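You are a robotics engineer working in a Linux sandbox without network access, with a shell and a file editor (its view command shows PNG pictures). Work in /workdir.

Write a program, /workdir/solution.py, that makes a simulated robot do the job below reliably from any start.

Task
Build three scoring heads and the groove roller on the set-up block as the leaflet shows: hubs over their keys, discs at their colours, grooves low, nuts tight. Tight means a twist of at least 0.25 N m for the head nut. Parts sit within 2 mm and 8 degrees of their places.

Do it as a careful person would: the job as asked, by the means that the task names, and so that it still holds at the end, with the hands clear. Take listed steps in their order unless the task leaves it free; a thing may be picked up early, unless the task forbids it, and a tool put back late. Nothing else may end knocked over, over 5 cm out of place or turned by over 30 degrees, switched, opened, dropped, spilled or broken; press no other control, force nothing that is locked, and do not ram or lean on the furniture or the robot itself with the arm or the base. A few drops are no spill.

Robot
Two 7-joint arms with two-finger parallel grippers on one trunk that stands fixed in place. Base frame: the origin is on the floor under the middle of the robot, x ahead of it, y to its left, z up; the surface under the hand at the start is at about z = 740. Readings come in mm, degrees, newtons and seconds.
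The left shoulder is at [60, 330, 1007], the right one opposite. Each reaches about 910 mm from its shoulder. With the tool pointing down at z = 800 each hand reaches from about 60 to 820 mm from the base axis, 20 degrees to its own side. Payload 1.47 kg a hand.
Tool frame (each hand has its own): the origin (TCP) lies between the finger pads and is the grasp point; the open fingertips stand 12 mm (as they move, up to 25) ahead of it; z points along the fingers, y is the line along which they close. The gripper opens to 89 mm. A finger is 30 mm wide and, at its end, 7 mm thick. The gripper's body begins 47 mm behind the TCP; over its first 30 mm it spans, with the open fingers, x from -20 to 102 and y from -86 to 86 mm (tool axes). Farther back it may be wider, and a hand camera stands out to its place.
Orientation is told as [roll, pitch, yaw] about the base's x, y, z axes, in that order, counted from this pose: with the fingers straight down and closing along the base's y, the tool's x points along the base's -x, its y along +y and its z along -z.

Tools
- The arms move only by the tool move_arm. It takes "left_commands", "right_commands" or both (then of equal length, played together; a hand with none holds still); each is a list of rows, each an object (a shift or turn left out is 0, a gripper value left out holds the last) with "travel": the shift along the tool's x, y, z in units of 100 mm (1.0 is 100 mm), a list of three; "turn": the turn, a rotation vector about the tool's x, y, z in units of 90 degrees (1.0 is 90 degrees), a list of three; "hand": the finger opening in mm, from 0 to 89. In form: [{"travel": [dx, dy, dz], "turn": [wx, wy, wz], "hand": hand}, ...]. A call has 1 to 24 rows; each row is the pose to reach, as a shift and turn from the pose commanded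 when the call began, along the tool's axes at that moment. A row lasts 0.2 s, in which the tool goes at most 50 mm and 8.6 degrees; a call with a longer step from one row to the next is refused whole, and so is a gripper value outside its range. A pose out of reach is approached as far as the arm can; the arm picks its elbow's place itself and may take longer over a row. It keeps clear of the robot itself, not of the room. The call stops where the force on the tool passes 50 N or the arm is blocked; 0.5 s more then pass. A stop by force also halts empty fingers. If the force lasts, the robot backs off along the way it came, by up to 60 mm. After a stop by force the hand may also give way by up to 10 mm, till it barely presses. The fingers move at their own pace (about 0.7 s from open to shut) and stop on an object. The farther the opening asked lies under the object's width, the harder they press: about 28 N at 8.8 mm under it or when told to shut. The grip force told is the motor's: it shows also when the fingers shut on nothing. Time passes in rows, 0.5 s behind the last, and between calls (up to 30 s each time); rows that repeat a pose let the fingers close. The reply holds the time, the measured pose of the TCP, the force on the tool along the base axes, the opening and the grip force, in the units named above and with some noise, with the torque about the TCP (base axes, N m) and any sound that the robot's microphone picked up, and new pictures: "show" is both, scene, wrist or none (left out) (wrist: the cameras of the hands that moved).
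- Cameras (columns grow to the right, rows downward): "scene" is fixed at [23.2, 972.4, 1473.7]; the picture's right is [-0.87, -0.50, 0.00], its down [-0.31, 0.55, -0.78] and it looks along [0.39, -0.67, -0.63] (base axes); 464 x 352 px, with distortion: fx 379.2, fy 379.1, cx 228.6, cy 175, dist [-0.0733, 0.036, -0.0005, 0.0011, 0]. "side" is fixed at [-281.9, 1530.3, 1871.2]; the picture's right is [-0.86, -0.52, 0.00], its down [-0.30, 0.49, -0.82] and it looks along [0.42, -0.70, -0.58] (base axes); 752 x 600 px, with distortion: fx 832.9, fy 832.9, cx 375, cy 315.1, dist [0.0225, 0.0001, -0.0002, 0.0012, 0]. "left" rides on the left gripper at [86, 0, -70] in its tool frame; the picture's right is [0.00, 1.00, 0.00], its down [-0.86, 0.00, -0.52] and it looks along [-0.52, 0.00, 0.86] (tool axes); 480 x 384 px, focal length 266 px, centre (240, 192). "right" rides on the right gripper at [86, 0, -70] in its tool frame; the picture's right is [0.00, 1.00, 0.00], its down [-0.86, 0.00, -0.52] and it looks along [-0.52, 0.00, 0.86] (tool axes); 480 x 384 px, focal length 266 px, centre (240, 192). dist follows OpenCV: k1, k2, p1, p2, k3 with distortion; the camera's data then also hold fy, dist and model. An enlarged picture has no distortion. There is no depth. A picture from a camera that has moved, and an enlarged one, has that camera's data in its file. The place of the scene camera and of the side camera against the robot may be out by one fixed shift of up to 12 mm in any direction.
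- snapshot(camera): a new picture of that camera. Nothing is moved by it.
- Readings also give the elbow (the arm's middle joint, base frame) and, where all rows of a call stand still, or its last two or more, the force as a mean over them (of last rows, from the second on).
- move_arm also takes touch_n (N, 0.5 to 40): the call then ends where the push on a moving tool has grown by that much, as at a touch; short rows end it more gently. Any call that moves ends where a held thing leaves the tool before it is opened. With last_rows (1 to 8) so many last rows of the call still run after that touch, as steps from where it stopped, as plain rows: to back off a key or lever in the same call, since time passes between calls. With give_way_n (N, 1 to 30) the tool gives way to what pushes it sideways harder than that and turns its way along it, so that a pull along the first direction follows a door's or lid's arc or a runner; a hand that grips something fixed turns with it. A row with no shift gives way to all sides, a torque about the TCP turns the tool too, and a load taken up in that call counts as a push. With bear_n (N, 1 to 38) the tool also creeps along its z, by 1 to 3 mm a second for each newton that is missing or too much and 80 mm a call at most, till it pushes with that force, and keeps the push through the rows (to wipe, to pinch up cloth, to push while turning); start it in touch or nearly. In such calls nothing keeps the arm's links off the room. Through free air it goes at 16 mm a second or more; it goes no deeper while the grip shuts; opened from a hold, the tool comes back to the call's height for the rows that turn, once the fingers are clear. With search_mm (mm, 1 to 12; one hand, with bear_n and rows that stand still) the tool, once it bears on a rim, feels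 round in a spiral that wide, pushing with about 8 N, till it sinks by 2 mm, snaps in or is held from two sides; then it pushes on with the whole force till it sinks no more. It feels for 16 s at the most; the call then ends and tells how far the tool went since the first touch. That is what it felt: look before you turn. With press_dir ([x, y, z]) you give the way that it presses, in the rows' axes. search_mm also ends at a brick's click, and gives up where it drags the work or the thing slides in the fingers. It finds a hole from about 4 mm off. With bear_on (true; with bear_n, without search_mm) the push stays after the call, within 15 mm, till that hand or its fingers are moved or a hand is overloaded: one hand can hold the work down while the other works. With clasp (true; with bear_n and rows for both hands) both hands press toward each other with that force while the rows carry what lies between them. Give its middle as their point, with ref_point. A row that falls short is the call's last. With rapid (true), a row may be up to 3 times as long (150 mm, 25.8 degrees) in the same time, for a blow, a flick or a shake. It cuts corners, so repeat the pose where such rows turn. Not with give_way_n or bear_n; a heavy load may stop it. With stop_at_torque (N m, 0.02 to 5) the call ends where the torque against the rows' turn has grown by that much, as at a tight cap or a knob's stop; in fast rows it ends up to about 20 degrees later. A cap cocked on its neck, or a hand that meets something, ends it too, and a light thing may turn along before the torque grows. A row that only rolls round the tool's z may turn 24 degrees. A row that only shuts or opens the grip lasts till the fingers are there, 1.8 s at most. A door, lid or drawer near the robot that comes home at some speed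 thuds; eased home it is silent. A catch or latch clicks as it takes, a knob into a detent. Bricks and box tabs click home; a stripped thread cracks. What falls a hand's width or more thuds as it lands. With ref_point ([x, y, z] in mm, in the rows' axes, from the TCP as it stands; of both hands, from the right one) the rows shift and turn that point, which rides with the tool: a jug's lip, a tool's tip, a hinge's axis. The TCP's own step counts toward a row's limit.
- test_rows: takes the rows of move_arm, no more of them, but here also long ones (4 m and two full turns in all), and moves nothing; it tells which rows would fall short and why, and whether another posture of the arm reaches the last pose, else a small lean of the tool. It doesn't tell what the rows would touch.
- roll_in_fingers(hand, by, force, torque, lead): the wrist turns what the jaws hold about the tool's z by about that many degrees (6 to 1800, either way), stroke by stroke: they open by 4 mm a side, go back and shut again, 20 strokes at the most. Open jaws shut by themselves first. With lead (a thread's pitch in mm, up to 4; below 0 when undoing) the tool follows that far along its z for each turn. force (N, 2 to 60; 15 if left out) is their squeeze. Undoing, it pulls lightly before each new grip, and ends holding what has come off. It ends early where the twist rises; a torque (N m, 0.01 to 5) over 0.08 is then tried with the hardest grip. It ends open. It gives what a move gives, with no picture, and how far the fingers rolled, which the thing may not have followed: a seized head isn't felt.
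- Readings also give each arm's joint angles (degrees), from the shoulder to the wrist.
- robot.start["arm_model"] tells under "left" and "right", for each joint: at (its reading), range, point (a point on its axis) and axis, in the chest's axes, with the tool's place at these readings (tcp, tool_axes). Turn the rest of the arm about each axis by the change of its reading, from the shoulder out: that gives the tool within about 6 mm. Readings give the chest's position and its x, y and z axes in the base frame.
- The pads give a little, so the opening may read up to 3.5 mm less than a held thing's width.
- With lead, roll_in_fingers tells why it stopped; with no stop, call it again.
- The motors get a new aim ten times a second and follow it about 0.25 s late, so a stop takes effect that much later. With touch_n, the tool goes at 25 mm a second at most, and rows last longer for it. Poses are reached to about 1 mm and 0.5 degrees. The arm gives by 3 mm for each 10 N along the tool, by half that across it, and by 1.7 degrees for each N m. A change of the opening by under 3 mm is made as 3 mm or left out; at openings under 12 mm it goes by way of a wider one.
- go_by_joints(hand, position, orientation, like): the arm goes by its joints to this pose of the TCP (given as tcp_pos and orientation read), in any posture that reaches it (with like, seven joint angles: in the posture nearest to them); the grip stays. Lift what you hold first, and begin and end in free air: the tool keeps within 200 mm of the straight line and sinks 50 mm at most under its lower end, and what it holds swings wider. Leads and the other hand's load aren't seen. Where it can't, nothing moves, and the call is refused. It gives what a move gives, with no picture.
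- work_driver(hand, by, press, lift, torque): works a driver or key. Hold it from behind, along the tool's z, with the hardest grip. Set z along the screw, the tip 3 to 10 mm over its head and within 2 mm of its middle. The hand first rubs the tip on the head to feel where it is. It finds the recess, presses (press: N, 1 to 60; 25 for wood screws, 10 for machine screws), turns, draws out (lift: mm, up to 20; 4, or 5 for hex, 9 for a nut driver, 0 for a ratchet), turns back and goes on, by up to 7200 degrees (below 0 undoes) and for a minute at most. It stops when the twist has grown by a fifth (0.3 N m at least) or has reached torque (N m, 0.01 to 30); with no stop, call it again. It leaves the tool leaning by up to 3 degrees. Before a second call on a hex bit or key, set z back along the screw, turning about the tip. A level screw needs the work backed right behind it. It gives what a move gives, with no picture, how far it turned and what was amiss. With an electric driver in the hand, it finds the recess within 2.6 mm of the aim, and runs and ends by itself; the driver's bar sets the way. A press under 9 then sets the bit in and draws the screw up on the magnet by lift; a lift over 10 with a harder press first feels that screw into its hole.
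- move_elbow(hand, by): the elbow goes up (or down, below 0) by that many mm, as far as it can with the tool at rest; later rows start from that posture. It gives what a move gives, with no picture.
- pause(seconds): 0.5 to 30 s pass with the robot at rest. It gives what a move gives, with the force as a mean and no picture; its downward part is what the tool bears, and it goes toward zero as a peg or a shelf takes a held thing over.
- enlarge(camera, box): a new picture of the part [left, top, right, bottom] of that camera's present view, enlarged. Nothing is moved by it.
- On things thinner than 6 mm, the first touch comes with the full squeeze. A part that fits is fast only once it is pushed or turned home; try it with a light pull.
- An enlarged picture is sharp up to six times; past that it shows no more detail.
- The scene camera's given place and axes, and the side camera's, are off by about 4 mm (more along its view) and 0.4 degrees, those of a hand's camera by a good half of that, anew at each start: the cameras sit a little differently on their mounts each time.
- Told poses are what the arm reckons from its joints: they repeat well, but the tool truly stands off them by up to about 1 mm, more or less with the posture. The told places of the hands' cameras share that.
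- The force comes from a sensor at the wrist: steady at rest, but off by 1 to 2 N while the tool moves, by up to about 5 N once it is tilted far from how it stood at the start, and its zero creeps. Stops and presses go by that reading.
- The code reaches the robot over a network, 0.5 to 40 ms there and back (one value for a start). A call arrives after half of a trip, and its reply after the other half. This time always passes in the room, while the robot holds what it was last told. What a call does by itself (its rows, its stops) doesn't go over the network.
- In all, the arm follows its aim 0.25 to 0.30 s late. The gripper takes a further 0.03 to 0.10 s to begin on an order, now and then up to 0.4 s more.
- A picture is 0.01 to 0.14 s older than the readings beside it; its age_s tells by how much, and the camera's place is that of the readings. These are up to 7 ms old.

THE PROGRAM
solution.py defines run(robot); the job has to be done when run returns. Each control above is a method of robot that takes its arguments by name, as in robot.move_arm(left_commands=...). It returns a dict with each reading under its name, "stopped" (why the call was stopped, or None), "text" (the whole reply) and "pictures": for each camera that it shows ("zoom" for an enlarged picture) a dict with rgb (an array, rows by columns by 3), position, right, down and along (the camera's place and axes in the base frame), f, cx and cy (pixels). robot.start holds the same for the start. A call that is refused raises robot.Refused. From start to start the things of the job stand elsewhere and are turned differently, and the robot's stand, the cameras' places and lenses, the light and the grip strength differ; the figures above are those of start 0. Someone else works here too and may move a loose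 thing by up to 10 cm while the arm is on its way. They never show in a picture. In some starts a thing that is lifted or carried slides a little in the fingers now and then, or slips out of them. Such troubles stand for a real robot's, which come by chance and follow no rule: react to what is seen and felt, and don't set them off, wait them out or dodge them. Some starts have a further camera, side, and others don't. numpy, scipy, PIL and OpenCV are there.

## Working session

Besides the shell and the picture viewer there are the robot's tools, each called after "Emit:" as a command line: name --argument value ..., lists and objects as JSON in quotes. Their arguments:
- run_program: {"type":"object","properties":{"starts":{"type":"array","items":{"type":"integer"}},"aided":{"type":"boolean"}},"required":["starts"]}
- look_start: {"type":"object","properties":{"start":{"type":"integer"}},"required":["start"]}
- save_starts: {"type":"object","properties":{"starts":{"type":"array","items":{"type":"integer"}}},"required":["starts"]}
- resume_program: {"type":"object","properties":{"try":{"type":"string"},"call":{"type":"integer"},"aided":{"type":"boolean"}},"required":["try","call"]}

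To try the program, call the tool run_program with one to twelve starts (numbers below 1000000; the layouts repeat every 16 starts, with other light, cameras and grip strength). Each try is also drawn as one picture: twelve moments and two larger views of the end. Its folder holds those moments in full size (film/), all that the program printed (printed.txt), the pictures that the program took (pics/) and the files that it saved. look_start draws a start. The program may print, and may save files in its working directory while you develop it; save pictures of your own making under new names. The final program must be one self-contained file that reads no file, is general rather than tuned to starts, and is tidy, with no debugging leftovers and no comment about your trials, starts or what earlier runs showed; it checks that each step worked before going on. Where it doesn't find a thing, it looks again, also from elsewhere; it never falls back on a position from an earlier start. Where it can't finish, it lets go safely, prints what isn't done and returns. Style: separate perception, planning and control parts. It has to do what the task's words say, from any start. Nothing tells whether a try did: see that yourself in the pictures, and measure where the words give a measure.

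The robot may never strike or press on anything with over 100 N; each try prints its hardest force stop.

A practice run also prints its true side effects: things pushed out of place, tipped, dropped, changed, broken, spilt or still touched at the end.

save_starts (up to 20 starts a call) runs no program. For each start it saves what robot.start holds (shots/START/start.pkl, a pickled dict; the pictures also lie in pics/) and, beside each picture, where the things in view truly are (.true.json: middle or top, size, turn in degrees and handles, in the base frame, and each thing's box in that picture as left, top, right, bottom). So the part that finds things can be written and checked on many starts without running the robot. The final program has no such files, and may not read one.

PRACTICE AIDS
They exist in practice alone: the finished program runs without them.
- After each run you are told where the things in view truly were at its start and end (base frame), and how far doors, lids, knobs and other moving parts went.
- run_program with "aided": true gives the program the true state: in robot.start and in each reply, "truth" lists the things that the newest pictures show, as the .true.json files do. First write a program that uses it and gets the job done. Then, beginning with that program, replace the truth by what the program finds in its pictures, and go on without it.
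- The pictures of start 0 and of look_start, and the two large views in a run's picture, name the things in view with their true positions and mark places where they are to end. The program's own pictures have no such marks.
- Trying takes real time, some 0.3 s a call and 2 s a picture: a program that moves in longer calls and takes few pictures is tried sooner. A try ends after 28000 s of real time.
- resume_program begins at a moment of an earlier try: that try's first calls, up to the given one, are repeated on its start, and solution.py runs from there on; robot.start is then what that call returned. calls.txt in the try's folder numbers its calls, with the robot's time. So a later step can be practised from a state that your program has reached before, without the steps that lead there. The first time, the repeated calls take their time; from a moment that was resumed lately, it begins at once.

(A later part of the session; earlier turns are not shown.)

```bash
cd /workdir && sed -n 330,381p src/b_perception.py && cat src/c_planning.py
```

```text
    crest = np.maximum(darkness - 0.6 * darkness[best], 1e-9) * (np.abs(offsets) < 12)
    return frame @ heading(best + np.average(offsets, weights=crest)), darkness[best] - darkness[np.abs(offsets) > 25].max()


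def solve_mount(sightings, heights):
    """Finds a hand camera's mounting error from fits made with its told place.

    Each sighting is (name of a fixed thing, view, fitted place); heights are the things' true
    heights as far as known. Returns the error (a shift and a turn in the camera's axes), the
    things' places and how far each sighting disagrees.
    """
    names = list(dict.fromkeys(name for name, _, _ in sightings))

    def corrected(mount):
        turn = Rotation.from_rotvec(mount[3:], degrees=True)
        return np.array([view.origin + view.axes @ (mount[:3] + turn.apply((top - view.origin) @ view.axes))
                         for _, view, top in sightings])

    def misses(unknowns):
        miss = corrected(unknowns[:6]) - unknowns[6:].reshape(-1, 3)[[names.index(name) for name, _, _ in sightings]]
        rays = unit(np.array([top - view.origin for _, view, top in sightings]))
        return miss - 0.7 * rays * (miss * rays).sum(1, keepdims=True)

    def surprises(unknowns):
        off_height = [unknowns[8 + 3 * names.index(name)] - z for name, z in heights.items()]
        return np.r_[misses(unknowns).ravel() / 0.25, np.array(off_height) / 0.1, unknowns[:6] / np.repeat([2.5, 0.25], 3)]

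    rough = {name: top for name, _, top in sightings}
    solution = least_squares(surprises, np.r_[np.zeros(6), np.ravel([rough[name] for name in names])], loss="soft_l1").x
    return solution[:6], dict(zip(names, solution[6:].reshape(-1, 3))), np.linalg.norm(misses(solution), axis=1)


def tint(rgb):
    """Colour without brightness."""
    logs = np.log(rgb + 8)
    return logs - logs.mean(-1, keepdims=True)


def bare_bench(view, points, bench_colour):
    """At which of the points the picture shows the bench's own top."""
    rgb = view.sample(cv2.GaussianBlur(view.rgb, (0, 0), 1), points).astype(np.float32)
    alike = np.linalg.norm(tint(rgb) - tint(bench_colour), axis=-1) < 0.45 * np.linalg.norm(tint(bench_colour))
    return view.sees(points) & alike & (rgb.sum(-1) > 0.5 * bench_colour.sum())


def looks_vacant(view, shape, top, axis, bench_colour):
    """Whether the picture shows mostly bench where a shape should stand; None if the place is out of sight."""
    points = top + np.concatenate([shape.rims(axis) * [scale, scale, 1] for scale in (1, 0.85)])
    seen = view.sees(points)
    return bool(bare_bench(view, points[seen], bench_colour).mean() > 0.5) if seen.mean() > 0.5 else None


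# ======================================================================================
# Planning
# ======================================================================================

@dataclass(eq=False)
class Part:
    """A part as last seen."""

    kind: Kind
    top: np.ndarray
    axis: np.ndarray = field(default_factory=UP.copy)
    keyway: float = None    # of a hub: the direction of its keyway, were it stood upright
    on_boss: bool = False
    snags: list = field(default_factory=list)   # the yaws at which the fingers met something beside it

    def lies_low(self):
        """Whether it is a thin ring with no room under its edge for the fingertips."""
        return self.kind.shape.thin and not self.on_boss

    def lowest_z(self):
        return self.top[2] + self.kind.shape.rims(self.axis)[:, 2].min()

    def bulk(self):
        """The top and the radius of an upright cylinder around it."""
        rims = self.top + self.kind.shape.rims(self.axis)
        middle = self.top - self.axis * self.kind.shape.height / 2
        return np.r_[middle[:2], rims[:, 2].max()], apart(rims, middle).max()


@dataclass(eq=False)
class Peg:
    """A peg of the block with the parts fitted on it so far."""

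    name: str
    top: np.ndarray
    length: float
    fitted: list = field(default_factory=list)
    tight: bool = False

    def takes_next(self, kind):
        return not any(part.kind is kind for part in self.fitted[-1:])

    def entry_z(self):
        """The height at which the next part meets the peg, or the hub or sleeve that sits on it."""
        return self.fitted[0].top[2] if self.fitted else self.top[2]

    def seat(self, shape):
        """Where the top of the next part comes to lie."""
        below = self.fitted[0].kind.shape.shoulder if self.fitted else 0
        below += sum(part.kind.shape.height for part in self.fitted[1:])
        return self.top + (below + shape.height - self.length) * UP

    def has_caught(self, part):
        """Whether a part lies over this peg, home or not."""
        return apart(part.top, self.top) < 6 and lean_of(part.axis) < 20

    def is_home(self, part):
        seat = self.seat(part.kind.shape)
        return apart(part.top, seat) < 2.5 and abs(part.top[2] - seat[2]) < 1.8 and lean_of(part.axis) < 3


class Bench:
    """What is known of the workplace, and how high it is built up at each spot."""

    CLUTTER_HEIGHT = 25
    LEAFLET_SLOPE = 2.5
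    LEAFLET_HEIGHT = 280

    def __init__(self):
        self.grid = Grid((100, -900), (1200, 1000), 3)
        self.z = NOMINAL_BENCH_Z
        self.middle = None      # the middle one of the short pegs
        self.front = 180.0      # the direction in which the block's labels and keys face
        self.pegs = {}
        self.parts = []
        self.bosses = []
        self.lost = []          # parts that are no longer where they were last seen
        self.colours = {}       # of the bench's top, as each hand's camera shows it
        self.bare = np.zeros(self.grid.shape, bool)

    def beside_block(self, behind, left, height=0):
        """A place counted from the foot of the middle peg."""
        return np.r_[self.middle[:2], self.z + height] - behind * heading(self.front) - left * heading(self.front + 90)

    def block_offsets(self, places):
        """How far places are behind and left of the middle peg."""
        offsets = np.asarray(places)[..., :2] - self.middle[:2]
        return -offsets @ heading(self.front)[:2], -offsets @ heading(self.front + 90)[:2]

    def on_block(self, places, margin=0):
        behind, left = self.block_offsets(places)
        return (np.abs(behind - 41) < 93 + margin) & (np.abs(left) < 135 + margin)

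    def supports(self, place):
        """The heights at which a part may rest flat at a place."""
        return self.z + np.array([BLOCK_HEIGHT] if self.on_block(place) else [0, BOSS_HEIGHT])

    def leaflets(self):
        """The cells beyond the block where no bench shows: leaflets on their stands, and the wall."""
        covered = ~self.bare & (self.block_offsets(self.grid.xy)[0] > 131)
        return cv2.morphologyEx(covered.astype(np.uint8), cv2.MORPH_OPEN, np.ones((31, 31), np.uint8)) > 0

    def standing(self, without=()):
        """The top and radius of each peg and part, but for the pegs and parts given."""
        pegs = [peg for peg in self.pegs.values() if peg not in without]
        parts = [part for part in self.parts if part not in without] + [part for peg in pegs for part in peg.fitted]
        return [(peg.top, PEG.radius) for peg in pegs] + [part.bulk() for part in parts]

    def near_way(self, start, goal):
        """The taller parts that stand so near a way that they would block it if someone had shifted them."""
        way = np.linspace(start, goal, 20)
        return [part for part in self.parts if not part.kind.raised and apart(part.top, way).min() < 190]

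    def way_out(self, part):
        """The level shift that frees a part from the rings that overhang it."""
        shift = np.zeros(3)
        for peg in self.pegs.values():
            overhang = max((other.kind.shape.radius for other in peg.fitted if other.top[2] > part.lowest_z() + 5), default=0)
            overlap = overhang + part.kind.shape.radius + 3 - apart(part.top, peg.top)
            if overhang and overlap > 0 and not peg.has_caught(part):
                shift += min(overlap, 15) * heading(direction_of(part.top - peg.top))
        return shift

    def free_spots(self, room):
        """The cells with this much bare bench all around."""
        free = self.bare & ~self.on_block(self.grid.xy)
        for top, radius in self.standing():
            free &= apart(self.grid.xy, top) > radius + 10
        free = cv2.medianBlur(free.astype(np.uint8), 3)
        return self.grid.xy[cv2.distanceTransform(free, cv2.DIST_L2, 5) * self.grid.cell > room]

    def heights(self, without=(), clutter=True, margin=6):
        """The height map, with a margin around everything."""
        if self.middle is None:
            return np.full(self.grid.shape, self.z + 100, np.float32)
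        depth = np.cumsum(self.leaflets(), axis=0) * self.grid.cell
        heights = self.z + np.minimum(self.LEAFLET_SLOPE * depth, self.LEAFLET_HEIGHT)
        if clutter:
            heights = np.maximum(heights, self.z + self.CLUTTER_HEIGHT * ~self.bare)
        heights[self.on_block(self.grid.xy)] = self.z + BLOCK_HEIGHT
        for top, radius in self.standing(without) + [(top, BOSS_RADIUS) for top in self.bosses]:
            under = apart(self.grid.xy, top) < radius
            heights[under] = np.maximum(heights[under], top[2])
        return cv2.dilate(heights.astype(np.float32), self.grid.brush(margin))

    def harm(self, radius):
        """How bad each spot is for a part of this radius to fall on: flat ground is best, other parts are worst."""
        block = self.on_block(self.grid.xy)
        taken = np.any([apart(self.grid.xy, top) < size for top, size in self.standing()], axis=0)
        off_bench, off_block, near_things = (cv2.dilate(mask.astype(np.float32), self.grid.brush(radius + 6))
                                             for mask in (block | ~self.bare, ~block, taken))
        return cv2.blur(1 + 3 * off_bench * off_block + 12 * near_things, (7, 7))


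class ArmModel:
    """The kinematics of one arm, with its elbow straight up."""

    WRIST_TO_TCP = 247

    def __init__(self, start, side):
        model = start["arm_model"][side]
        chest, axes = np.array(start["chest position"]), np.array(start["chest axes"])
        self.sign = 1 if side == "left" else -1
        self.known_joints = np.array(model["at"])
        self.points = chest + np.array(model["point"]) @ axes
        self.axes = unit(np.array(model["axis"]) @ axes)
        self.tcp = chest + np.array(model["tcp"]) @ axes
        self.tool = (np.array(model["tool_axes"]) @ axes).T
        self.shoulder = self.points[0]

    def bearing(self, place):
        return direction_of(np.asarray(place)[..., :2] - self.shoulder[:2])

    def middle_yaw(self, place):
        """The yaw at which the wrist joint stands in the middle of its range."""
        return self.bearing(place) + 180 * self.sign

    def forward(self, joints):
        """For rows of joint angles: the TCP, the tool's axes, and each joint's point and axis."""
        turn, shift = np.tile(np.eye(3), (len(joints), 1, 1)), np.zeros((len(joints), 3))
        points, axes = [], []
        for point, axis, angle in zip(self.points, self.axes, np.radians(joints - self.known_joints).T):
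            points.append(turn @ point + shift)
            axes.append(turn @ axis)
            turn = turn @ Rotation.from_rotvec(angle[:, None] * axis).as_matrix()
            shift = points[-1] - turn @ point
        return turn @ self.tcp + shift, turn @ self.tool, np.stack(points, 1), np.stack(axes, 1)

    def solve(self, poses):
        """The joint angles for rows of poses, and by how much each pose is missed."""
        goal = tool_axes(poses)
        wrist = poses[:, :3] - self.WRIST_TO_TCP * goal[:, :, 2]
        joints = np.tile([0, 30, 0, 100, 0, 50, 0.0], (len(poses), 1))
        joints[:, 0] = -self.sign * self.bearing(wrist)
        joints[:, 6] = self.sign * (poses[:, 5] - self.middle_yaw(wrist))
        for _ in range(18):
            tcp, tool, points, axes = self.forward(joints)
            twist = Rotation.from_matrix(goal @ tool.transpose(0, 2, 1)).as_rotvec()
            miss = np.hstack([poses[:, :3] - tcp, 300 * twist])
            jacobian = np.concatenate([np.cross(axes, tcp[:, None] - points), 300 * axes], 2)
            jacobian[:, 2] = 0
            normal = jacobian @ jacobian.transpose(0, 2, 1) + 30 * np.eye(7)
            step = np.linalg.solve(normal, jacobian @ miss[..., None])[..., 0]
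            joints += np.degrees(step * np.minimum(1, 0.3 / (np.abs(step).max(1, keepdims=True) + 1e-9)))
            joints[:, 3] = np.clip(joints[:, 3], 30, 178)
        return joints, np.linalg.norm(miss, axis=1)

    def strain(self, poses, limit=1.0):
        """How near each pose takes the arm to its limits: 0 at ease, infinite past them."""
        joints, miss = self.solve(poses.reshape(-1, 6))
        nearness = np.stack([(50 - joints[:, 3]) / 17, (joints[:, 3] - 135) / 20, (30 - joints[:, 5]) / 20,
                             (joints[:, 5] - 95) / 10, (np.abs(joints[:, 6]) - 155) / 14])
        strain = (np.maximum(nearness, 0) ** 2).sum(0)
        return np.where((miss < 1) & (nearness.max(0) < limit), strain, np.inf).reshape(poses.shape[:-1])


def box_points(xs, ys, zs):
    return np.stack(np.meshgrid(xs, ys, zs), -1).reshape(-1, 3)


def gripper_points(opening):
    """Points on the outside of the gripper, in the tool frame."""
    tips, roots = np.moveaxis(finger_corners(opening), 1, 0)
    fingers = np.linspace(tips, roots, 6).reshape(-1, 3)
    knuckles = box_points([-20, 0, 20], np.linspace(-1, 1, 9) * (42 + opening / 2), [-47, -77])
    camera = box_points(np.linspace(40, 102, 4), np.linspace(-45, 45, 5), [-47, -90])
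    wrist = np.concatenate([55 * heading(np.arange(0, 360, 30)) + z * UP for z in (-110, -180, -250)])
    return np.concatenate([fingers, fingers * [0, 1, 1], knuckles, camera, wrist])


def placed(poses, points):
    """Where points of the tool frame are at each pose: [..., point, xyz]."""
    return poses[..., None, :3] + points @ np.swapaxes(tool_axes(poses.reshape(-1, 6)), 1, 2).reshape(*poses.shape[:-1], 3, 3)


def headroom(grid, heights, poses, points):
    """For each pose, the least height of the points over the height map."""
    places = placed(poses, points)
    return (places[..., 2] - grid.read(heights, places)).min(-1)


def pose_with(point_in_tool, place, angles):
    """The poses with these [roll, pitch, yaw] that put a point of the tool frame at a place."""
    poses = np.concatenate([np.zeros(angles.shape), angles], -1).astype(float)
    axes = tool_axes(poses.reshape(-1, 6)).reshape(*poses.shape[:-1], 3, 3)
    poses[..., :3] = place - (axes @ np.asarray(point_in_tool)[..., None])[..., 0]
    return poses


def raised(poses, by):
    return poses + np.r_[0, 0, by, 0, 0, 0]


def angle_choices(arm, place, pitches):
    """The [roll, pitch, yaw] to choose from at a place: [pitch, yaw, angle]."""
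    return np.stack(np.broadcast_arrays(0.0, np.array(pitches)[:, None], yaw_choices(arm, place)), -1)


@dataclass
class Hold:
    """How a part lies in a hand: its top, axis and keyway in the tool frame."""

    part: Part
    top: np.ndarray
    axis: np.ndarray
    keyway: np.ndarray = None

    def poses(self, top, yaws, axis=UP):
        """The poses that hold the part with its top at a place; the yaws are those it would have upright."""
        x, y, z = FINGERS_DOWN @ self.axis
        upright = np.stack(np.broadcast_arrays(np.degrees(np.arctan2(y, z)), -np.degrees(np.arcsin(x)), yaws), -1)
        turned = Rotation.from_matrix(frame_about(axis)) * Rotation.from_euler("xyz", upright, degrees=True)
        return pose_with(self.top, top, upright + wrap(turned.as_euler("xyz", degrees=True) - upright))

    def grasps(self, yaws):
        """The poses that take the part where it is, with the fingertips no lower than what it rests on."""
        part = self.part
        poses = self.poses(part.top, yaws, part.axis)
        if not part.on_boss:
            tips = placed(poses, finger_corners(part.kind.shape.grip_width)[:, 0].reshape(-1, 3))
            poses[..., 2] += np.maximum(part.lowest_z() - 0.7 - tips[..., 2].min(-1), 0)
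        return poses

    def keyway_at_yaw_zero(self):
        return direction_of(tool_axes(self.poses(self.part.top, 0.0)) @ self.keyway)

    def points(self):
        """Points on the part's outside, in the tool frame."""
        rims = self.part.kind.shape.rims(self.axis)
        return self.top + np.concatenate([rims, (rims + np.outer(rims @ self.axis, self.axis)) / 2])


def intended_hold(part, pitch):
    """The hold with the tool pitched so far; the further it is, the nearer the pads' lower corners are to the axis.

    A ring that lies low is taken with those corners alone, as level fingertips ride up over it.
    """
    shape = part.kind.shape
    axis = tool_axes([0, 0, 0, 0, pitch, 0]).T @ UP
    crossing = -13.8 * np.sign(pitch) if part.lies_low() else np.clip(-0.35 * pitch, -11, 11)
    corner_drop = (PAD_HALF_WIDTH - abs(crossing)) * abs(axis[0])
    return Hold(part, [crossing, 0, tip_reach(shape.grip_width)] + (shape.grip_depth - corner_drop) * axis, axis)


def stance_costs(arm, bench, heights, shape, poses, lift):
    """What it costs to stand at each pose with the fingers open around a shape, coming down from so far above."""
    points = gripper_points(shape.approach_opening)
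    room = headroom(bench.grid, heights, poses, points[points[:, 2] < -10])
    tips = placed(poses, points[points[:, 2] >= -10])
    clutter = cv2.blur(np.float32(~bench.bare), (3, 3))
    on_clutter = (tips[..., 2] < bench.z + 10) * bench.grid.read(clutter, tips)
    cost = np.maximum(15 - room, 0) / 5 + 3 * on_clutter.max(-1) + 30 * on_clutter.mean(-1) + np.abs(poses[:, 3]) / 3
    possible = (room > 0) & (tips[..., 2] > bench.grid.read(heights, tips) - 1).all(-1) & (np.abs(poses[:, 3]) < 25)
    cost[~possible] = np.inf
    if possible.any():
        cost[possible] += arm.strain(np.stack([poses[possible], raised(poses[possible], lift)])).max(0)
    return cost


def yaw_choices(arm, place):
    return arm.middle_yaw(place) + np.arange(-175, 176, 5)


@dataclass
class Carry:
    """A way to take a part from where it is to a goal."""

    cost: float
    hold: Hold
    pick_yaw: float
    goal: np.ndarray
    goal_yaw: float


def plan_carry(arm, bench, part, goals, pitches, peg=None):
    """The best way to take the part to one of the goals (tops, the preferred ones first), or None."""
    heights = bench.heights((part,), clutter=False, margin=3)
    shape, pick_yaws = part.kind.shape, yaw_choices(arm, part.top)
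    pitches = [pitch for pitch in pitches if pitch or not part.lies_low()]
    holds = [intended_hold(part, pitch) for pitch in pitches]
    snagging = sum(10 * np.exp(-(wrap(2 * (pick_yaws - yaw)) / 60) ** 2) for yaw in part.snags)
    picks = [stance_costs(arm, bench, heights, shape, hold.grasps(pick_yaws), 60) + abs(pitch) / 8 + snagging
             for hold, pitch in zip(holds, pitches)]
    best = None
    for hold, pick in sorted(zip(holds, picks), key=lambda choice: choice[1].min()):
        for rank, goal in enumerate(goals):
            if pick.min() + rank / 4 >= (best.cost if best else np.inf):
                break
            goal_yaws = yaw_choices(arm, goal)
            lift = peg.entry_z() + shape.height + 10 - goal[2] if peg else 40
            turns = goal_yaws - pick_yaws[:, None]
            release = raised(hold.poses(goal, goal_yaws), (lift - 12 if peg else 4) * shape.thin)
            cost = pick[:, None] + stance_costs(arm, bench, heights, shape, release, lift) + np.abs(turns) / 90 + rank / 4
            if peg and shape is HUB:
                cost[np.abs(wrap(part.keyway + turns - bench.front)) > 2.51] = np.inf
            if peg:
                wanted = arm.bearing(goal) + (115 if shape is NUT else 25)
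                cost += np.abs(goal_yaws - wanted) / (5 if shape is NUT else 60)
            i, j = np.unravel_index(cost.argmin(), cost.shape)
            if cost[i, j] < (best.cost if best else np.inf):
                best = Carry(cost[i, j], hold, pick_yaws[i], goal, goal_yaws[j])
    return best


def plan_set_down_spots(bench, part, towards, arm):
    """Free places on the bench, within easy reach of an arm, on the part's way towards a place: its tops there."""
    spots = bench.free_spots(part.kind.shape.radius + 26)
    spots = spots[(np.abs(apart(spots, arm.shoulder) - 490) < 180) & (bench.block_offsets(spots)[0] < 110)]
    chosen = []
    for spot in spots[np.argsort(apart(spots, part.top) + apart(spots, towards))]:
        if len(chosen) < 12 and all(apart(spot, other) > 45 for other in chosen):
            chosen.append(np.r_[spot, bench.z + part.kind.shape.height])
    return chosen


def plan_view(arm, bench, place, distance, yaw, slant=28):
    """A pose from which the hand camera sees a place, with about this yaw.

    The slant is the angle between the line of sight and the fingers.
    """
    sight = CAMERA_PLACE + distance * np.array([-np.sin(np.radians(slant)), 0, np.cos(np.radians(slant))])
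    poses = pose_with(sight, place, angle_choices(arm, place, [-30, -20, -10, 0, 15]))
    cost = arm.strain(poses) + np.abs(poses[..., 4]) / 15 + np.abs(poses[..., 5] - yaw) / 30
    cost[headroom(bench.grid, bench.heights(), poses, gripper_points(FULL_OPENING)) < 15] = np.inf
    if np.isinf(cost.min()):
        raise Setback("no pose to look from")
    return poses.reshape(-1, 6)[cost.argmin()]


def plan_search(bench, near):
    """Where to look for a part, around a place and then all over the bench: (spot, turn of the wrist, slant).

    Steep looks find what stands or lies flat; slanting ones, from all sides, find the top of what has toppled.
    """
    near = np.r_[near[:2], bench.z]
    around = [near + 120 * heading(angle) for angle in range(0, 360, 60)]
    all_over = [bench.beside_block(behind, left) for behind in range(-150, 340, 120) for left in range(-540, 450, 120)
                if behind < 120 or left < -150]
    all_over.sort(key=lambda spot: apart(spot, near))
    steep, slanting = [(-150, 25)], [(turn, 42) for turn in (-60, 30, 120, -150)]
    rounds = ([near], steep + slanting), (around, steep + slanting), (all_over, steep + slanting[1::2])
    return [(spot + 12 * UP, turn, slant) for spots, looks in rounds for turn, slant in looks for spot in spots]


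def between(start, goal, step=45.0, turn=8.0):
    """Evenly spaced poses that lead from start to goal."""
    change = goal - start
    count = max(np.linalg.norm(change[:3]) / step, np.linalg.norm(change[3:]) / turn, 1)
    return start + change * np.linspace(0, 1, int(np.ceil(count)) + 1)[1:, None]


def plan_route(arm, bench, start, goal, points, clearance, lowest=0):
    """Corner poses from start to goal: up, across no higher than needed, and down."""
    heights = np.maximum(bench.heights(), lowest)
    middle = (start + goal) / 2
    inward = np.r_[-heading(arm.bearing(middle)), 0, 0, 0]
    sideways = np.r_[heading(arm.bearing(middle) + 90), 0, 0, 0]
    detours = [[middle + back * inward + side * sideways] for back in (0, 80, 180, -80) for side in (0, -100, 100)]
    for back, level in itertools.product((80, 180), (1, 0)):
        drawn_back = [end + back * np.r_[-heading(arm.bearing(end)), 0, 0, 0] for end in (start, goal)]
        detours.append([pose * [1, 1, 1, 1, level, 1] for pose in drawn_back])
    routes = []
    for detour in detours:
        corners = np.array([start, *detour, goal])
        path = np.concatenate([between(a, b, 10, 4) for a, b in zip(corners, corners[1:])])
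        floor = (path[:, 2] - headroom(bench.grid, heights, path, points)).max() + clearance
        corners[:, 2] = np.maximum(corners[:, 2], floor)
        corners = np.array([start, *corners, goal])
        effort = np.linalg.norm(np.diff(corners[:, :3], axis=0) * [1, 1, 3], axis=1).sum()
        routes.append((effort + 20 * len(detour), corners))
    for _, corners in sorted(routes, key=lambda route: route[0]):
        path = np.concatenate([between(a, b) for a, b in zip(corners, corners[1:])])
        within_reach = np.isfinite(arm.strain(path, limit=1.4))
        if within_reach[within_reach.argmax():].all():
            return corners[1:]
    raise Setback("no way there")


def least_harmful_path(arm, bench, radius, start, goal):
    """The level corners from start to goal between which a part that slipped would come to least harm."""
    lattice = Grid(np.minimum(start, goal) - 100, np.maximum(start, goal) + 100, 20).xy.reshape(-1, 2)
    reach = max(apart(start, arm.shoulder), apart(goal, arm.shoulder), 600)
    nodes = np.vstack([start, goal, lattice[apart(lattice, arm.shoulder) < reach]])
    lengths = apart(nodes[:, None], nodes)
    costs = np.zeros(lengths.shape)
    i, j = np.nonzero(lengths < 75)
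    costs[i, j] = bench.grid.read(bench.harm(radius), np.linspace(nodes[i], nodes[j], 9)).mean(0) * lengths[i, j] + 4
    onward = dijkstra(costs, indices=1, return_predecessors=True)[1]
    order = [0]
    while onward[order[-1]] >= 0:
        order.append(onward[order[-1]])
    return nodes[order]


def plan_low_route(arm, bench, hold, start, goal, clearance=6):
    """Poses that carry a part from start to goal close over the ground, so that it cannot fall far."""
    shape = hold.part.kind.shape
    corners = least_harmful_path(arm, bench, shape.radius, *placed(np.array([start, goal]), hold.top[None])[:, 0, :2])
    along = np.r_[0, np.cumsum(apart(corners[1:], corners[:-1]))]
    shares = np.linspace(0, 1, 2 + int(max(along[-1] / 10, np.linalg.norm(goal[3:] - start[3:]) / 5)))
    tops = np.stack([*(np.interp(shares * along[-1], along, corners[:, k]) for k in (0, 1)), 0 * shares], -1)
    poses = pose_with(hold.top, tops, start[3:] + np.outer(shares, goal[3:] - start[3:]))
    points = np.vstack([gripper_points(shape.grip_width), hold.points()])
    needed = poses[:, 2] - headroom(bench.grid, bench.heights(), poses, points) + clearance
    steps_away = np.abs(np.subtract.outer(np.arange(len(poses)), np.arange(len(poses))))
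    poses[:, 2] = (needed - 20 * np.maximum(steps_away - 1, 0)).max(1)
    within_reach = np.isfinite(arm.strain(poses, limit=1.4))
    if len(corners) < 2 or not within_reach[within_reach.argmax():].all():
        return plan_route(arm, bench, start, goal, points, clearance)
    return np.vstack([poses, goal])
```

```bash
cd /workdir && cat src/d_control.py
```

```text
# ======================================================================================
# Control
# ======================================================================================

class Hand:
    """One arm with its gripper and camera."""

    ROWS_PER_CALL = 20

    def __init__(self, robot, side):
        self.robot, self.side = robot, side
        self.arm = ArmModel(robot.start, side)
        self.mount = np.zeros(6)
        self.reply = robot.start
        self.calibrated = False
        self.hold = None

    def reading(self, name):
        return np.array(self.reply[f"{self.side}_{name}"], float)

    @property
    def pose(self):
        pose = np.r_[self.reading("tcp_pos"), self.reading("orientation")]
        rough_yaw = self.arm.middle_yaw(pose) + self.arm.sign * self.reading("joint angles")[6]
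        pose[5] = rough_yaw + wrap(pose[5] - rough_yaw)
        return pose

    @property
    def opening(self):
        return float(self.reading("opening"))

    def play(self, poses, opening=None, **options):
        """Runs through the poses; returns why it was stopped, or None."""
        origin = self.pose
        for first in range(0, len(poses), self.ROWS_PER_CALL):
            batch, axes = poses[first:first + self.ROWS_PER_CALL], tool_axes(origin)
            shifts = (batch[:, :3] - origin[:3]) @ axes / 100
            turns = Rotation.from_matrix(axes.T @ tool_axes(batch)).as_rotvec(degrees=True) / 90
            rows = [{"travel": shift, "turn": turn} for shift, turn in zip(shifts.tolist(), turns.tolist())]
            if opening is not None:
                rows[0]["hand"] = float(np.clip(opening, 0, FULL_OPENING))
            self.reply = self.robot.move_arm(**{f"{self.side}_commands": rows}, **options)
            if self.reply["stopped"]:
                return self.reply["stopped"]
            origin = batch[-1]
        return None

    def shift(self, change, step=20.0, **options):
        """Moves straight by a change of pose; returns why it was stopped, or None."""
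        return self.play(between(self.pose, self.pose + change, step), **options)

    def move(self, corners, step=45.0, opening=None):
        """Moves through free air by way of the corner poses and makes sure of arriving."""
        corners = np.vstack([self.pose, corners])
        poses = np.concatenate([between(a, b, step) for a, b in zip(corners, corners[1:])])
        stopped = self.play(np.vstack([poses, poses[-1]]), opening)
        miss = self.pose - corners[-1]
        if stopped or np.linalg.norm(miss[:3]) > 12 or np.abs(miss[3:]).max() > 4:
            raise Setback(f"the {self.side} hand did not arrive ({stopped or 'out of reach'})")

    def settle(self, pose, within=0.35):
        """Comes to a nearby pose as exactly as the arm can."""
        for _ in range(4):
            miss = np.abs(self.pose - pose)
            if np.hypot(*miss[:2]) < within and miss[2] < 2 * within and miss[3:].max() < 2 * within:
                break
            self.move(pose, step=10)

    def lower(self, by, step, force):
        """Goes straight down until the tool meets this force; returns how far short it stopped."""
        goal = self.pose[2] - by
        self.shift(np.r_[0, 0, -by, 0, 0, 0], step, touch_n=force)
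        return self.pose[2] - goal

    def is_holding(self):
        return -4 < self.opening - self.hold.part.kind.shape.grip_width < 2

    def check_grip(self):
        """Makes sure that the part is still between the fingers, and notes where that is."""
        part = self.hold.part
        part.top, part.axis = placed(self.pose, self.hold.top[None])[0], tool_axes(self.pose) @ self.hold.axis
        if not self.is_holding():
            raise Setback(f"the {part.kind.name} is not in the {self.side} hand")

    def raise_elbow(self):
        if abs(self.reading("joint angles")[2]) > 30:
            self.reply = self.robot.move_elbow(hand=self.side, by=300)

    def set_opening(self, opening):
        self.play(np.tile(self.pose, (3, 1)), opening)

    def view(self, picture, calibrated=True):
        fingers = placed(self.pose, finger_corners(self.opening).reshape(-1, 3)).reshape(2, -1, 3)
        return View(picture, self.mount * calibrated, fingers)

    def look(self):
        return self.view(self.robot.snapshot(camera=self.side)["pictures"][self.side])

    def look_at(self, place, radius, calibrated=True):
        """An enlarged picture of the surroundings of a place."""
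        sight = (place - self.pose[:3]) @ tool_axes(self.pose) - CAMERA_PLACE
        right, down, depth = CAMERA_AXES @ sight
        picture = self.robot.start["pictures"][self.side]
        size = np.array(picture["rgb"].shape[1::-1])
        half = size / size[1] * np.clip(picture["f"] * radius / depth, size[1] / 12, size[1] / 2)
        middle = np.clip(size / 2 + picture["f"] * np.array([right, down]) / depth, half, size - half)
        box = [int(round(edge)) for edge in (*(middle - half), *(middle + half))]
        return self.view(self.robot.enlarge(camera=self.side, box=box)["pictures"]["zoom"], calibrated)
```

```bash
cd /workdir && sed -n 1,260p src/e_job.py
```

```text
# ======================================================================================
# The job
# ======================================================================================

class Explorer:
    """Moves the hands about to learn where the block and the parts are."""

    def __init__(self, robot):
        self.robot = robot
        self.left, self.right = Hand(robot, "left"), Hand(robot, "right")
        self.bench = Bench()

    def rise(self, hand):
        """Takes a hand straight up, out from among the parts."""
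        if hand.pose[2] < self.bench.z + 115:
            hand.shift(np.r_[0, 0, self.bench.z + 120 - hand.pose[2], 0, 0, 0])

    def park(self, hand):
        """Takes a hand out to its own side, clear of the work."""
        outward = 40 * hand.arm.sign
        pose = np.r_[hand.arm.shoulder[:2] + 360 * heading(outward)[:2], self.bench.z + 220, 0, 0, outward + 45 * hand.arm.sign]
        if apart(hand.pose, pose) > 20:
            hand.move(plan_route(hand.arm, self.bench, hand.pose, pose, gripper_points(FULL_OPENING), 30))

    def travel(self, hand, goal, opening=None):
        """Takes a hand to a pose: high over everything if empty, close over the ground if it holds a part."""
        other = self.right if hand is self.left else self.left
        if hand.arm.sign * (goal[1] - other.pose[1]) < 420:
            self.park(other)
        if hand.hold:
            hand.move(plan_low_route(hand.arm, self.bench, hand.hold, hand.pose, goal), step=15)
        else:
            hand.raise_elbow()
            points = gripper_points(max(hand.opening, opening or 0))
            hand.move(plan_route(hand.arm, self.bench, hand.pose, goal, points, 15, self.bench.z + SLEEVE.height), opening=opening)

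    def stand_to_see(self, hand, place, distance, yaw=0, slant=28):
        self.travel(hand, plan_view(hand.arm, self.bench, place, distance, yaw, slant), FULL_OPENING)

    def label_views(self):
        for hand in (self.left, self.right):
            yield hand.view(self.robot.start["pictures"][hand.side])
        for x, y in itertools.product((500, 620, 400), (200, 0, 400)):
            self.stand_to_see(self.left, np.array([x, y, self.bench.z]), 380)
            yield self.left.look()

    def find_block(self):
        """Finds the block by its labels, then measures its pegs."""
        for view in self.label_views():
            for score, labels in find_labels(view)[:1]:
                if score > 0.03:
                    self.sketch_block(labels)
                    try:
                        return self.measure_pegs()
                    except Setback:
                        self.bench = Bench()
        raise Setback("the set-up block was not found")

    def sketch_block(self, labels):
        bench = self.bench
        right_label, middle_label, left_label = sorted(labels.values(), key=lambda place: place[1])
        bench.front = direction_of(left_label - right_label) + 90
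        bench.middle = np.mean([right_label, middle_label, left_label], 0) - LABEL_TO_PEG * heading(bench.front)[:2]
        places = {colour: (0, PEG_SPACING * np.round(bench.block_offsets(place)[1] / PEG_SPACING), SHORT_PEG)
                  for colour, place in labels.items()}
        for name, (behind, left, length) in {**places, "tall": (*TALL_PEG_PLACE, TALL_PEG)}.items():
            bench.pegs[name] = Peg(name, bench.beside_block(behind, left, BLOCK_HEIGHT + length), length)
        self.stand_to_see(self.left, bench.beside_block(-40, 0), 330)
        self.map_bench(self.left)

    def sight_from_all_sides(self, hand, things, stances):
        """Looks at things, {name: (shape, rough top)}, from stances, (name, distance, yaw), with the camera as told."""
        sightings = []
        for name, distance, yaw in stances:
            shape, top = things[name]
            self.stand_to_see(hand, top, distance, yaw, slant=33)
            view = hand.look_at(top, shape.radius + 16, calibrated=False)
            fit = fit_shape(shape, view, top, span=12)
            if fit.quality > 0.5 and np.linalg.norm(fit.top - top) < 18:
                sightings.append((name, view, fit.top))
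        while len(sightings) >= 0.7 * len(stances) and {name for name, _, _ in sightings} == set(things):
            misses = solve_mount(sightings, {})[2]
            if misses.max() < 0.9:
                return sightings
            del sightings[misses.argmax()]
        raise Setback(f"the pictures of the {hand.side} hand do not agree")

    def feel_height(self, hand, place):
        """The height of a flat spot, by a light touch with the fingertips."""
        opening = 14
        self.travel(hand, np.r_[place + (tip_reach(opening) + 14) * UP, 0, 0, hand.pose[5]], opening)
        if hand.lower(28, 1.5, 3) < 2:
            raise Setback("the peg is not where it was seen")
        height = hand.pose[2] - tip_reach(opening)
        hand.move(raised(hand.pose, 15))
        return height

    def measure_pegs(self):
        """Measures the pegs, and with them how the left camera sits on its hand."""
        bench, hand = self.bench, self.left
        left, middle, right = sorted(COLOURS, key=lambda colour: -bench.pegs[colour].top[1])
        stances = [(middle, 280, 20), (middle, 280, 200), (middle, 170, 280), (middle, 170, 190), (middle, 170, 100),
                   (left, 170, 105), (right, 170, 95), ("tall", 180, 60), ("tall", 150, 10),
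                   (right, 170, 20), (left, 170, 20), (middle, 170, 20)]
        sightings = self.sight_from_all_sides(hand, {name: (PEG, peg.top) for name, peg in bench.pegs.items()}, stances)
        tops = solve_mount(sightings, {})[1]
        if max(abs(apart(tops[end], tops[middle]) - PEG_SPACING) for end in (left, right)) > 6:
            raise Setback("these are not the block's pegs")
        hand.mount, tops, _ = solve_mount(sightings, {middle: self.feel_height(hand, tops[middle])})
        hand.calibrated = True
        for name, peg in bench.pegs.items():
            peg.top = tops[name]
        bench.middle, bench.front = tops[middle], direction_of(tops[left] - tops[right]) + 90
        bench.z = np.mean([peg.top[2] - peg.length for peg in bench.pegs.values()]) - BLOCK_HEIGHT

    def calibrate_right(self):
        """Learns how the right camera sits on its hand, from a part that stands near."""
        hand = self.right
        for part in sorted((part for part in self.bench.parts if part.kind.shape in (NUT, HUB, COLLAR)),
                           key=lambda part: apart(part.top, hand.arm.shoulder) + 150 * (part.kind.shape is not NUT))[:4]:
            stances = [("part", distance, hand.arm.middle_yaw(part.top) + turn)
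                       for distance, turn in ((190, 150), (190, 60), (190, -30), (190, -120), (280, 0), (280, 150))]
            try:
                sightings = self.sight_from_all_sides(hand, {"part": (part.kind.shape, part.top)}, stances)
            except Setback:
                continue
            hand.mount, tops, _ = solve_mount(sightings, {"part": part.kind.laid_out_top(self.bench.z)})
            hand.calibrated, part.top = True, tops["part"]
            return

    def map_bench(self, hand):
        """Takes a wide picture and notes where it shows bare bench."""
        bench, view = self.bench, hand.look()
        if hand.side not in bench.colours:
            behind, left = bench.block_offsets(bench.grid.xy)
            strip = bench.grid.at_height(bench.z)[(np.abs(behind + 125) < 60) & (np.abs(left + 135) < 265)]
            bench.colours[hand.side] = np.median(view.colours(strip[view.sees(strip)]), axis=0)
        bench.bare |= bare_bench(view, bench.grid.at_height(bench.z), bench.colours[hand.side])
        return view

    def missing(self):
        """The kinds of which not all parts are accounted for."""
        known = self.bench.parts + [part for peg in self.bench.pegs.values() for part in peg.fitted]
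        return [kind for kind in KINDS.values() if sum(part.kind is kind for part in known) < kind.count]

    def look_for_parts(self, hand):
        """Notes the parts, not known yet, that a hand sees from where it is."""
        bench, view = self.bench, self.map_bench(hand)
        grid = Grid(view.origin[:2] - 420, view.origin[:2] + 480, 1.5)
        leaflets, tried = bench.leaflets(), []
        for place in likely_places(view, grid, bench.z, self.missing()):
            behind, left = bench.block_offsets(place)
            taken = [top for top, _ in bench.standing()] + tried
            if (behind < -215 or abs(left) > 620 or bench.grid.read(leaflets, place) or len(tried) > 8 or not self.missing()
                    or any(apart(view.along_sight(place, top[2]), top) < 28 for top in taken)):
                continue
            close = hand.look_at(place - 8 * UP, 52)
            kind, fit = identify(close, place, bench.z + np.array([0, BOSS_HEIGHT])) or (None, None)
            if kind in self.missing() and all(apart(fit.top, top) > 30 for top, _ in bench.standing()):
                bench.parts.append(Part(kind, fit.top))
                self.note(bench.parts[-1], close, fit)
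            else:
                tried.append(place)

    def look_for_fallen(self, hand, kind, place):
        """Notes a part of this kind if one lies, in whatever way, around a place, and a closer look bears that out."""
        bench, shape = self.bench, kind.shape
        floors = bench.z + np.array([0, 12, 24, 36])
        known = [top for top, _ in bench.standing([peg for peg in bench.pegs.values() if peg.takes_next(kind)])]
        view, tried = hand.look_at(place, 120), []
        for guess in likely_poses(shape, view, place, 80, floors):
            if len(tried) > 3 or guess.quality < 0.25:
                break
            if any(apart(view.along_sight(guess.top, top[2]), top) < 18 for top in known + tried):
                continue
            tried.append(guess.top)
            close = hand.look_at(guess.top - guess.axis * shape.height / 3, shape.extent + 18)
            fits = [fit_shape(shape, close, start.top, start.axis, span=2, freedom=5)
                    for start in [guess, *likely_poses(shape, close, guess.top, 10, floors)[:10]]]
            fit = max(fits, key=lambda fit: fit.quality)
            rests_at = Part(kind, fit.top, fit.axis).lowest_z() - bench.z
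            clear = shows(kind, close, fit, 0.5 if shape.thin else 0.6)
            if clear and -5 < rests_at < 85 and all(apart(fit.top, top) > 12 for top in known):
                part = Part(kind, fit.top)
                self.note(part, close, fit)
                self.stand_to_see(hand, part.top, 170, hand.pose[5], slant=33)
                if self.sight(hand, part, 6):
                    bench.parts.append(part)
                return

    def note(self, part, view, fit):
        """Takes over what an enlarged picture shows of a part. One that stands flat is set on its support."""
        bench, shape = self.bench, part.kind.shape
        support = min(bench.supports(fit.top), key=lambda z: abs(z + shape.height - fit.top[2]))
        stands = lean_of(fit.axis) < 2 and abs(support + shape.height - fit.top[2]) < 0.022 * np.linalg.norm(fit.top - view.origin)
        part.top, part.axis = (view.along_sight(fit.top, support + shape.height), UP) if stands else (fit.top, fit.axis)
        part.on_boss = stands and support > bench.z + BLOCK_HEIGHT + 1
        if stands and support == bench.z:
            bench.bare |= apart(bench.grid.xy, part.top) < shape.radius + 2
        if shape is HUB:
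            keyway, clearness = keyway_direction(view, fit)
            if clearness > 0.4 or part.keyway is None:
                part.keyway = direction_of(keyway @ frame_about(fit.axis))

    def sight(self, hand, part, span):
        """Fits a part near where it should be, in an enlarged picture: (view, fit), or None if it is not there."""
        shape = part.kind.shape
        view = hand.look_at(part.top - part.axis * shape.height / 3, shape.extent + span + 4)
        fit = fit_leaning(shape, view, part.top, part.axis, span)
        return (view, fit) if shows(part.kind, view, fit, 0.42) and abs(fit.top[2] - part.top[2]) < 8 else None

    def check_place(self, hand, part, span):
        """Makes sure that a part is where it should be, and measures it anew."""
        sighting = self.sight(hand, part, span)
        if sighting is None:
            self.bench.parts.remove(part)
            self.bench.lost.append(part)
            raise Setback(f"the {part.kind.name} is not where it should be")
        self.note(part, *sighting)

    def survey(self):
        """Looks for all parts; if they do not add up, afresh and from other sides."""
        bench = self.bench
        for yaw in (0, 40, -20):
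            bench.parts = []
            for hand, behind, left in ((self.left, -40, 0), (self.left, -40, 310), (self.left, 70, 310),
                                       (self.right, -40, -260), (self.right, -40, -430), (self.right, 170, -370)):
                self.stand_to_see(hand, bench.beside_block(behind, left), 330, yaw * hand.arm.sign)
                self.look_for_parts(hand)
            if not self.missing():
                break
        bench.bosses = [np.r_[part.top[:2], bench.z + BOSS_HEIGHT] for part in bench.parts if part.on_boss]

    def search(self, kind, near):
        """Looks for one more part of a kind, first around a place and then all over the bench."""
        bench, count = self.bench, sum(part.kind is kind for part in self.bench.parts)
        for spot, turn, slant in plan_search(bench, near):
            hand = self.left if apart(spot, self.left.arm.shoulder) < apart(spot, self.right.arm.shoulder) + 120 else self.right
            try:
                self.stand_to_see(hand, spot, 230, hand.arm.middle_yaw(spot) + hand.arm.sign * turn, slant)
                for look in (lambda: self.look_for_fallen(hand, kind, spot), lambda: self.look_for_parts(hand)):
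                    look()
                    if sum(part.kind is kind for part in bench.parts) > count:
                        return
            except Setback:
                self.rise(hand)
        raise Impasse(f"no {kind.name} was found")


class Fitter(Explorer):
    """Carries the parts to their pegs and fits them."""

    ATTEMPTS = 10

    def check_others(self, hand, parts):
        """Makes sure that those of the parts that a hand can see still stand in their places; returns the others."""
        view, unseen = self.map_bench(hand), []
        for part in parts:
            vacant = looks_vacant(view, part.kind.shape, part.top, part.axis, self.bench.colours[hand.side])
            if vacant is None:
```

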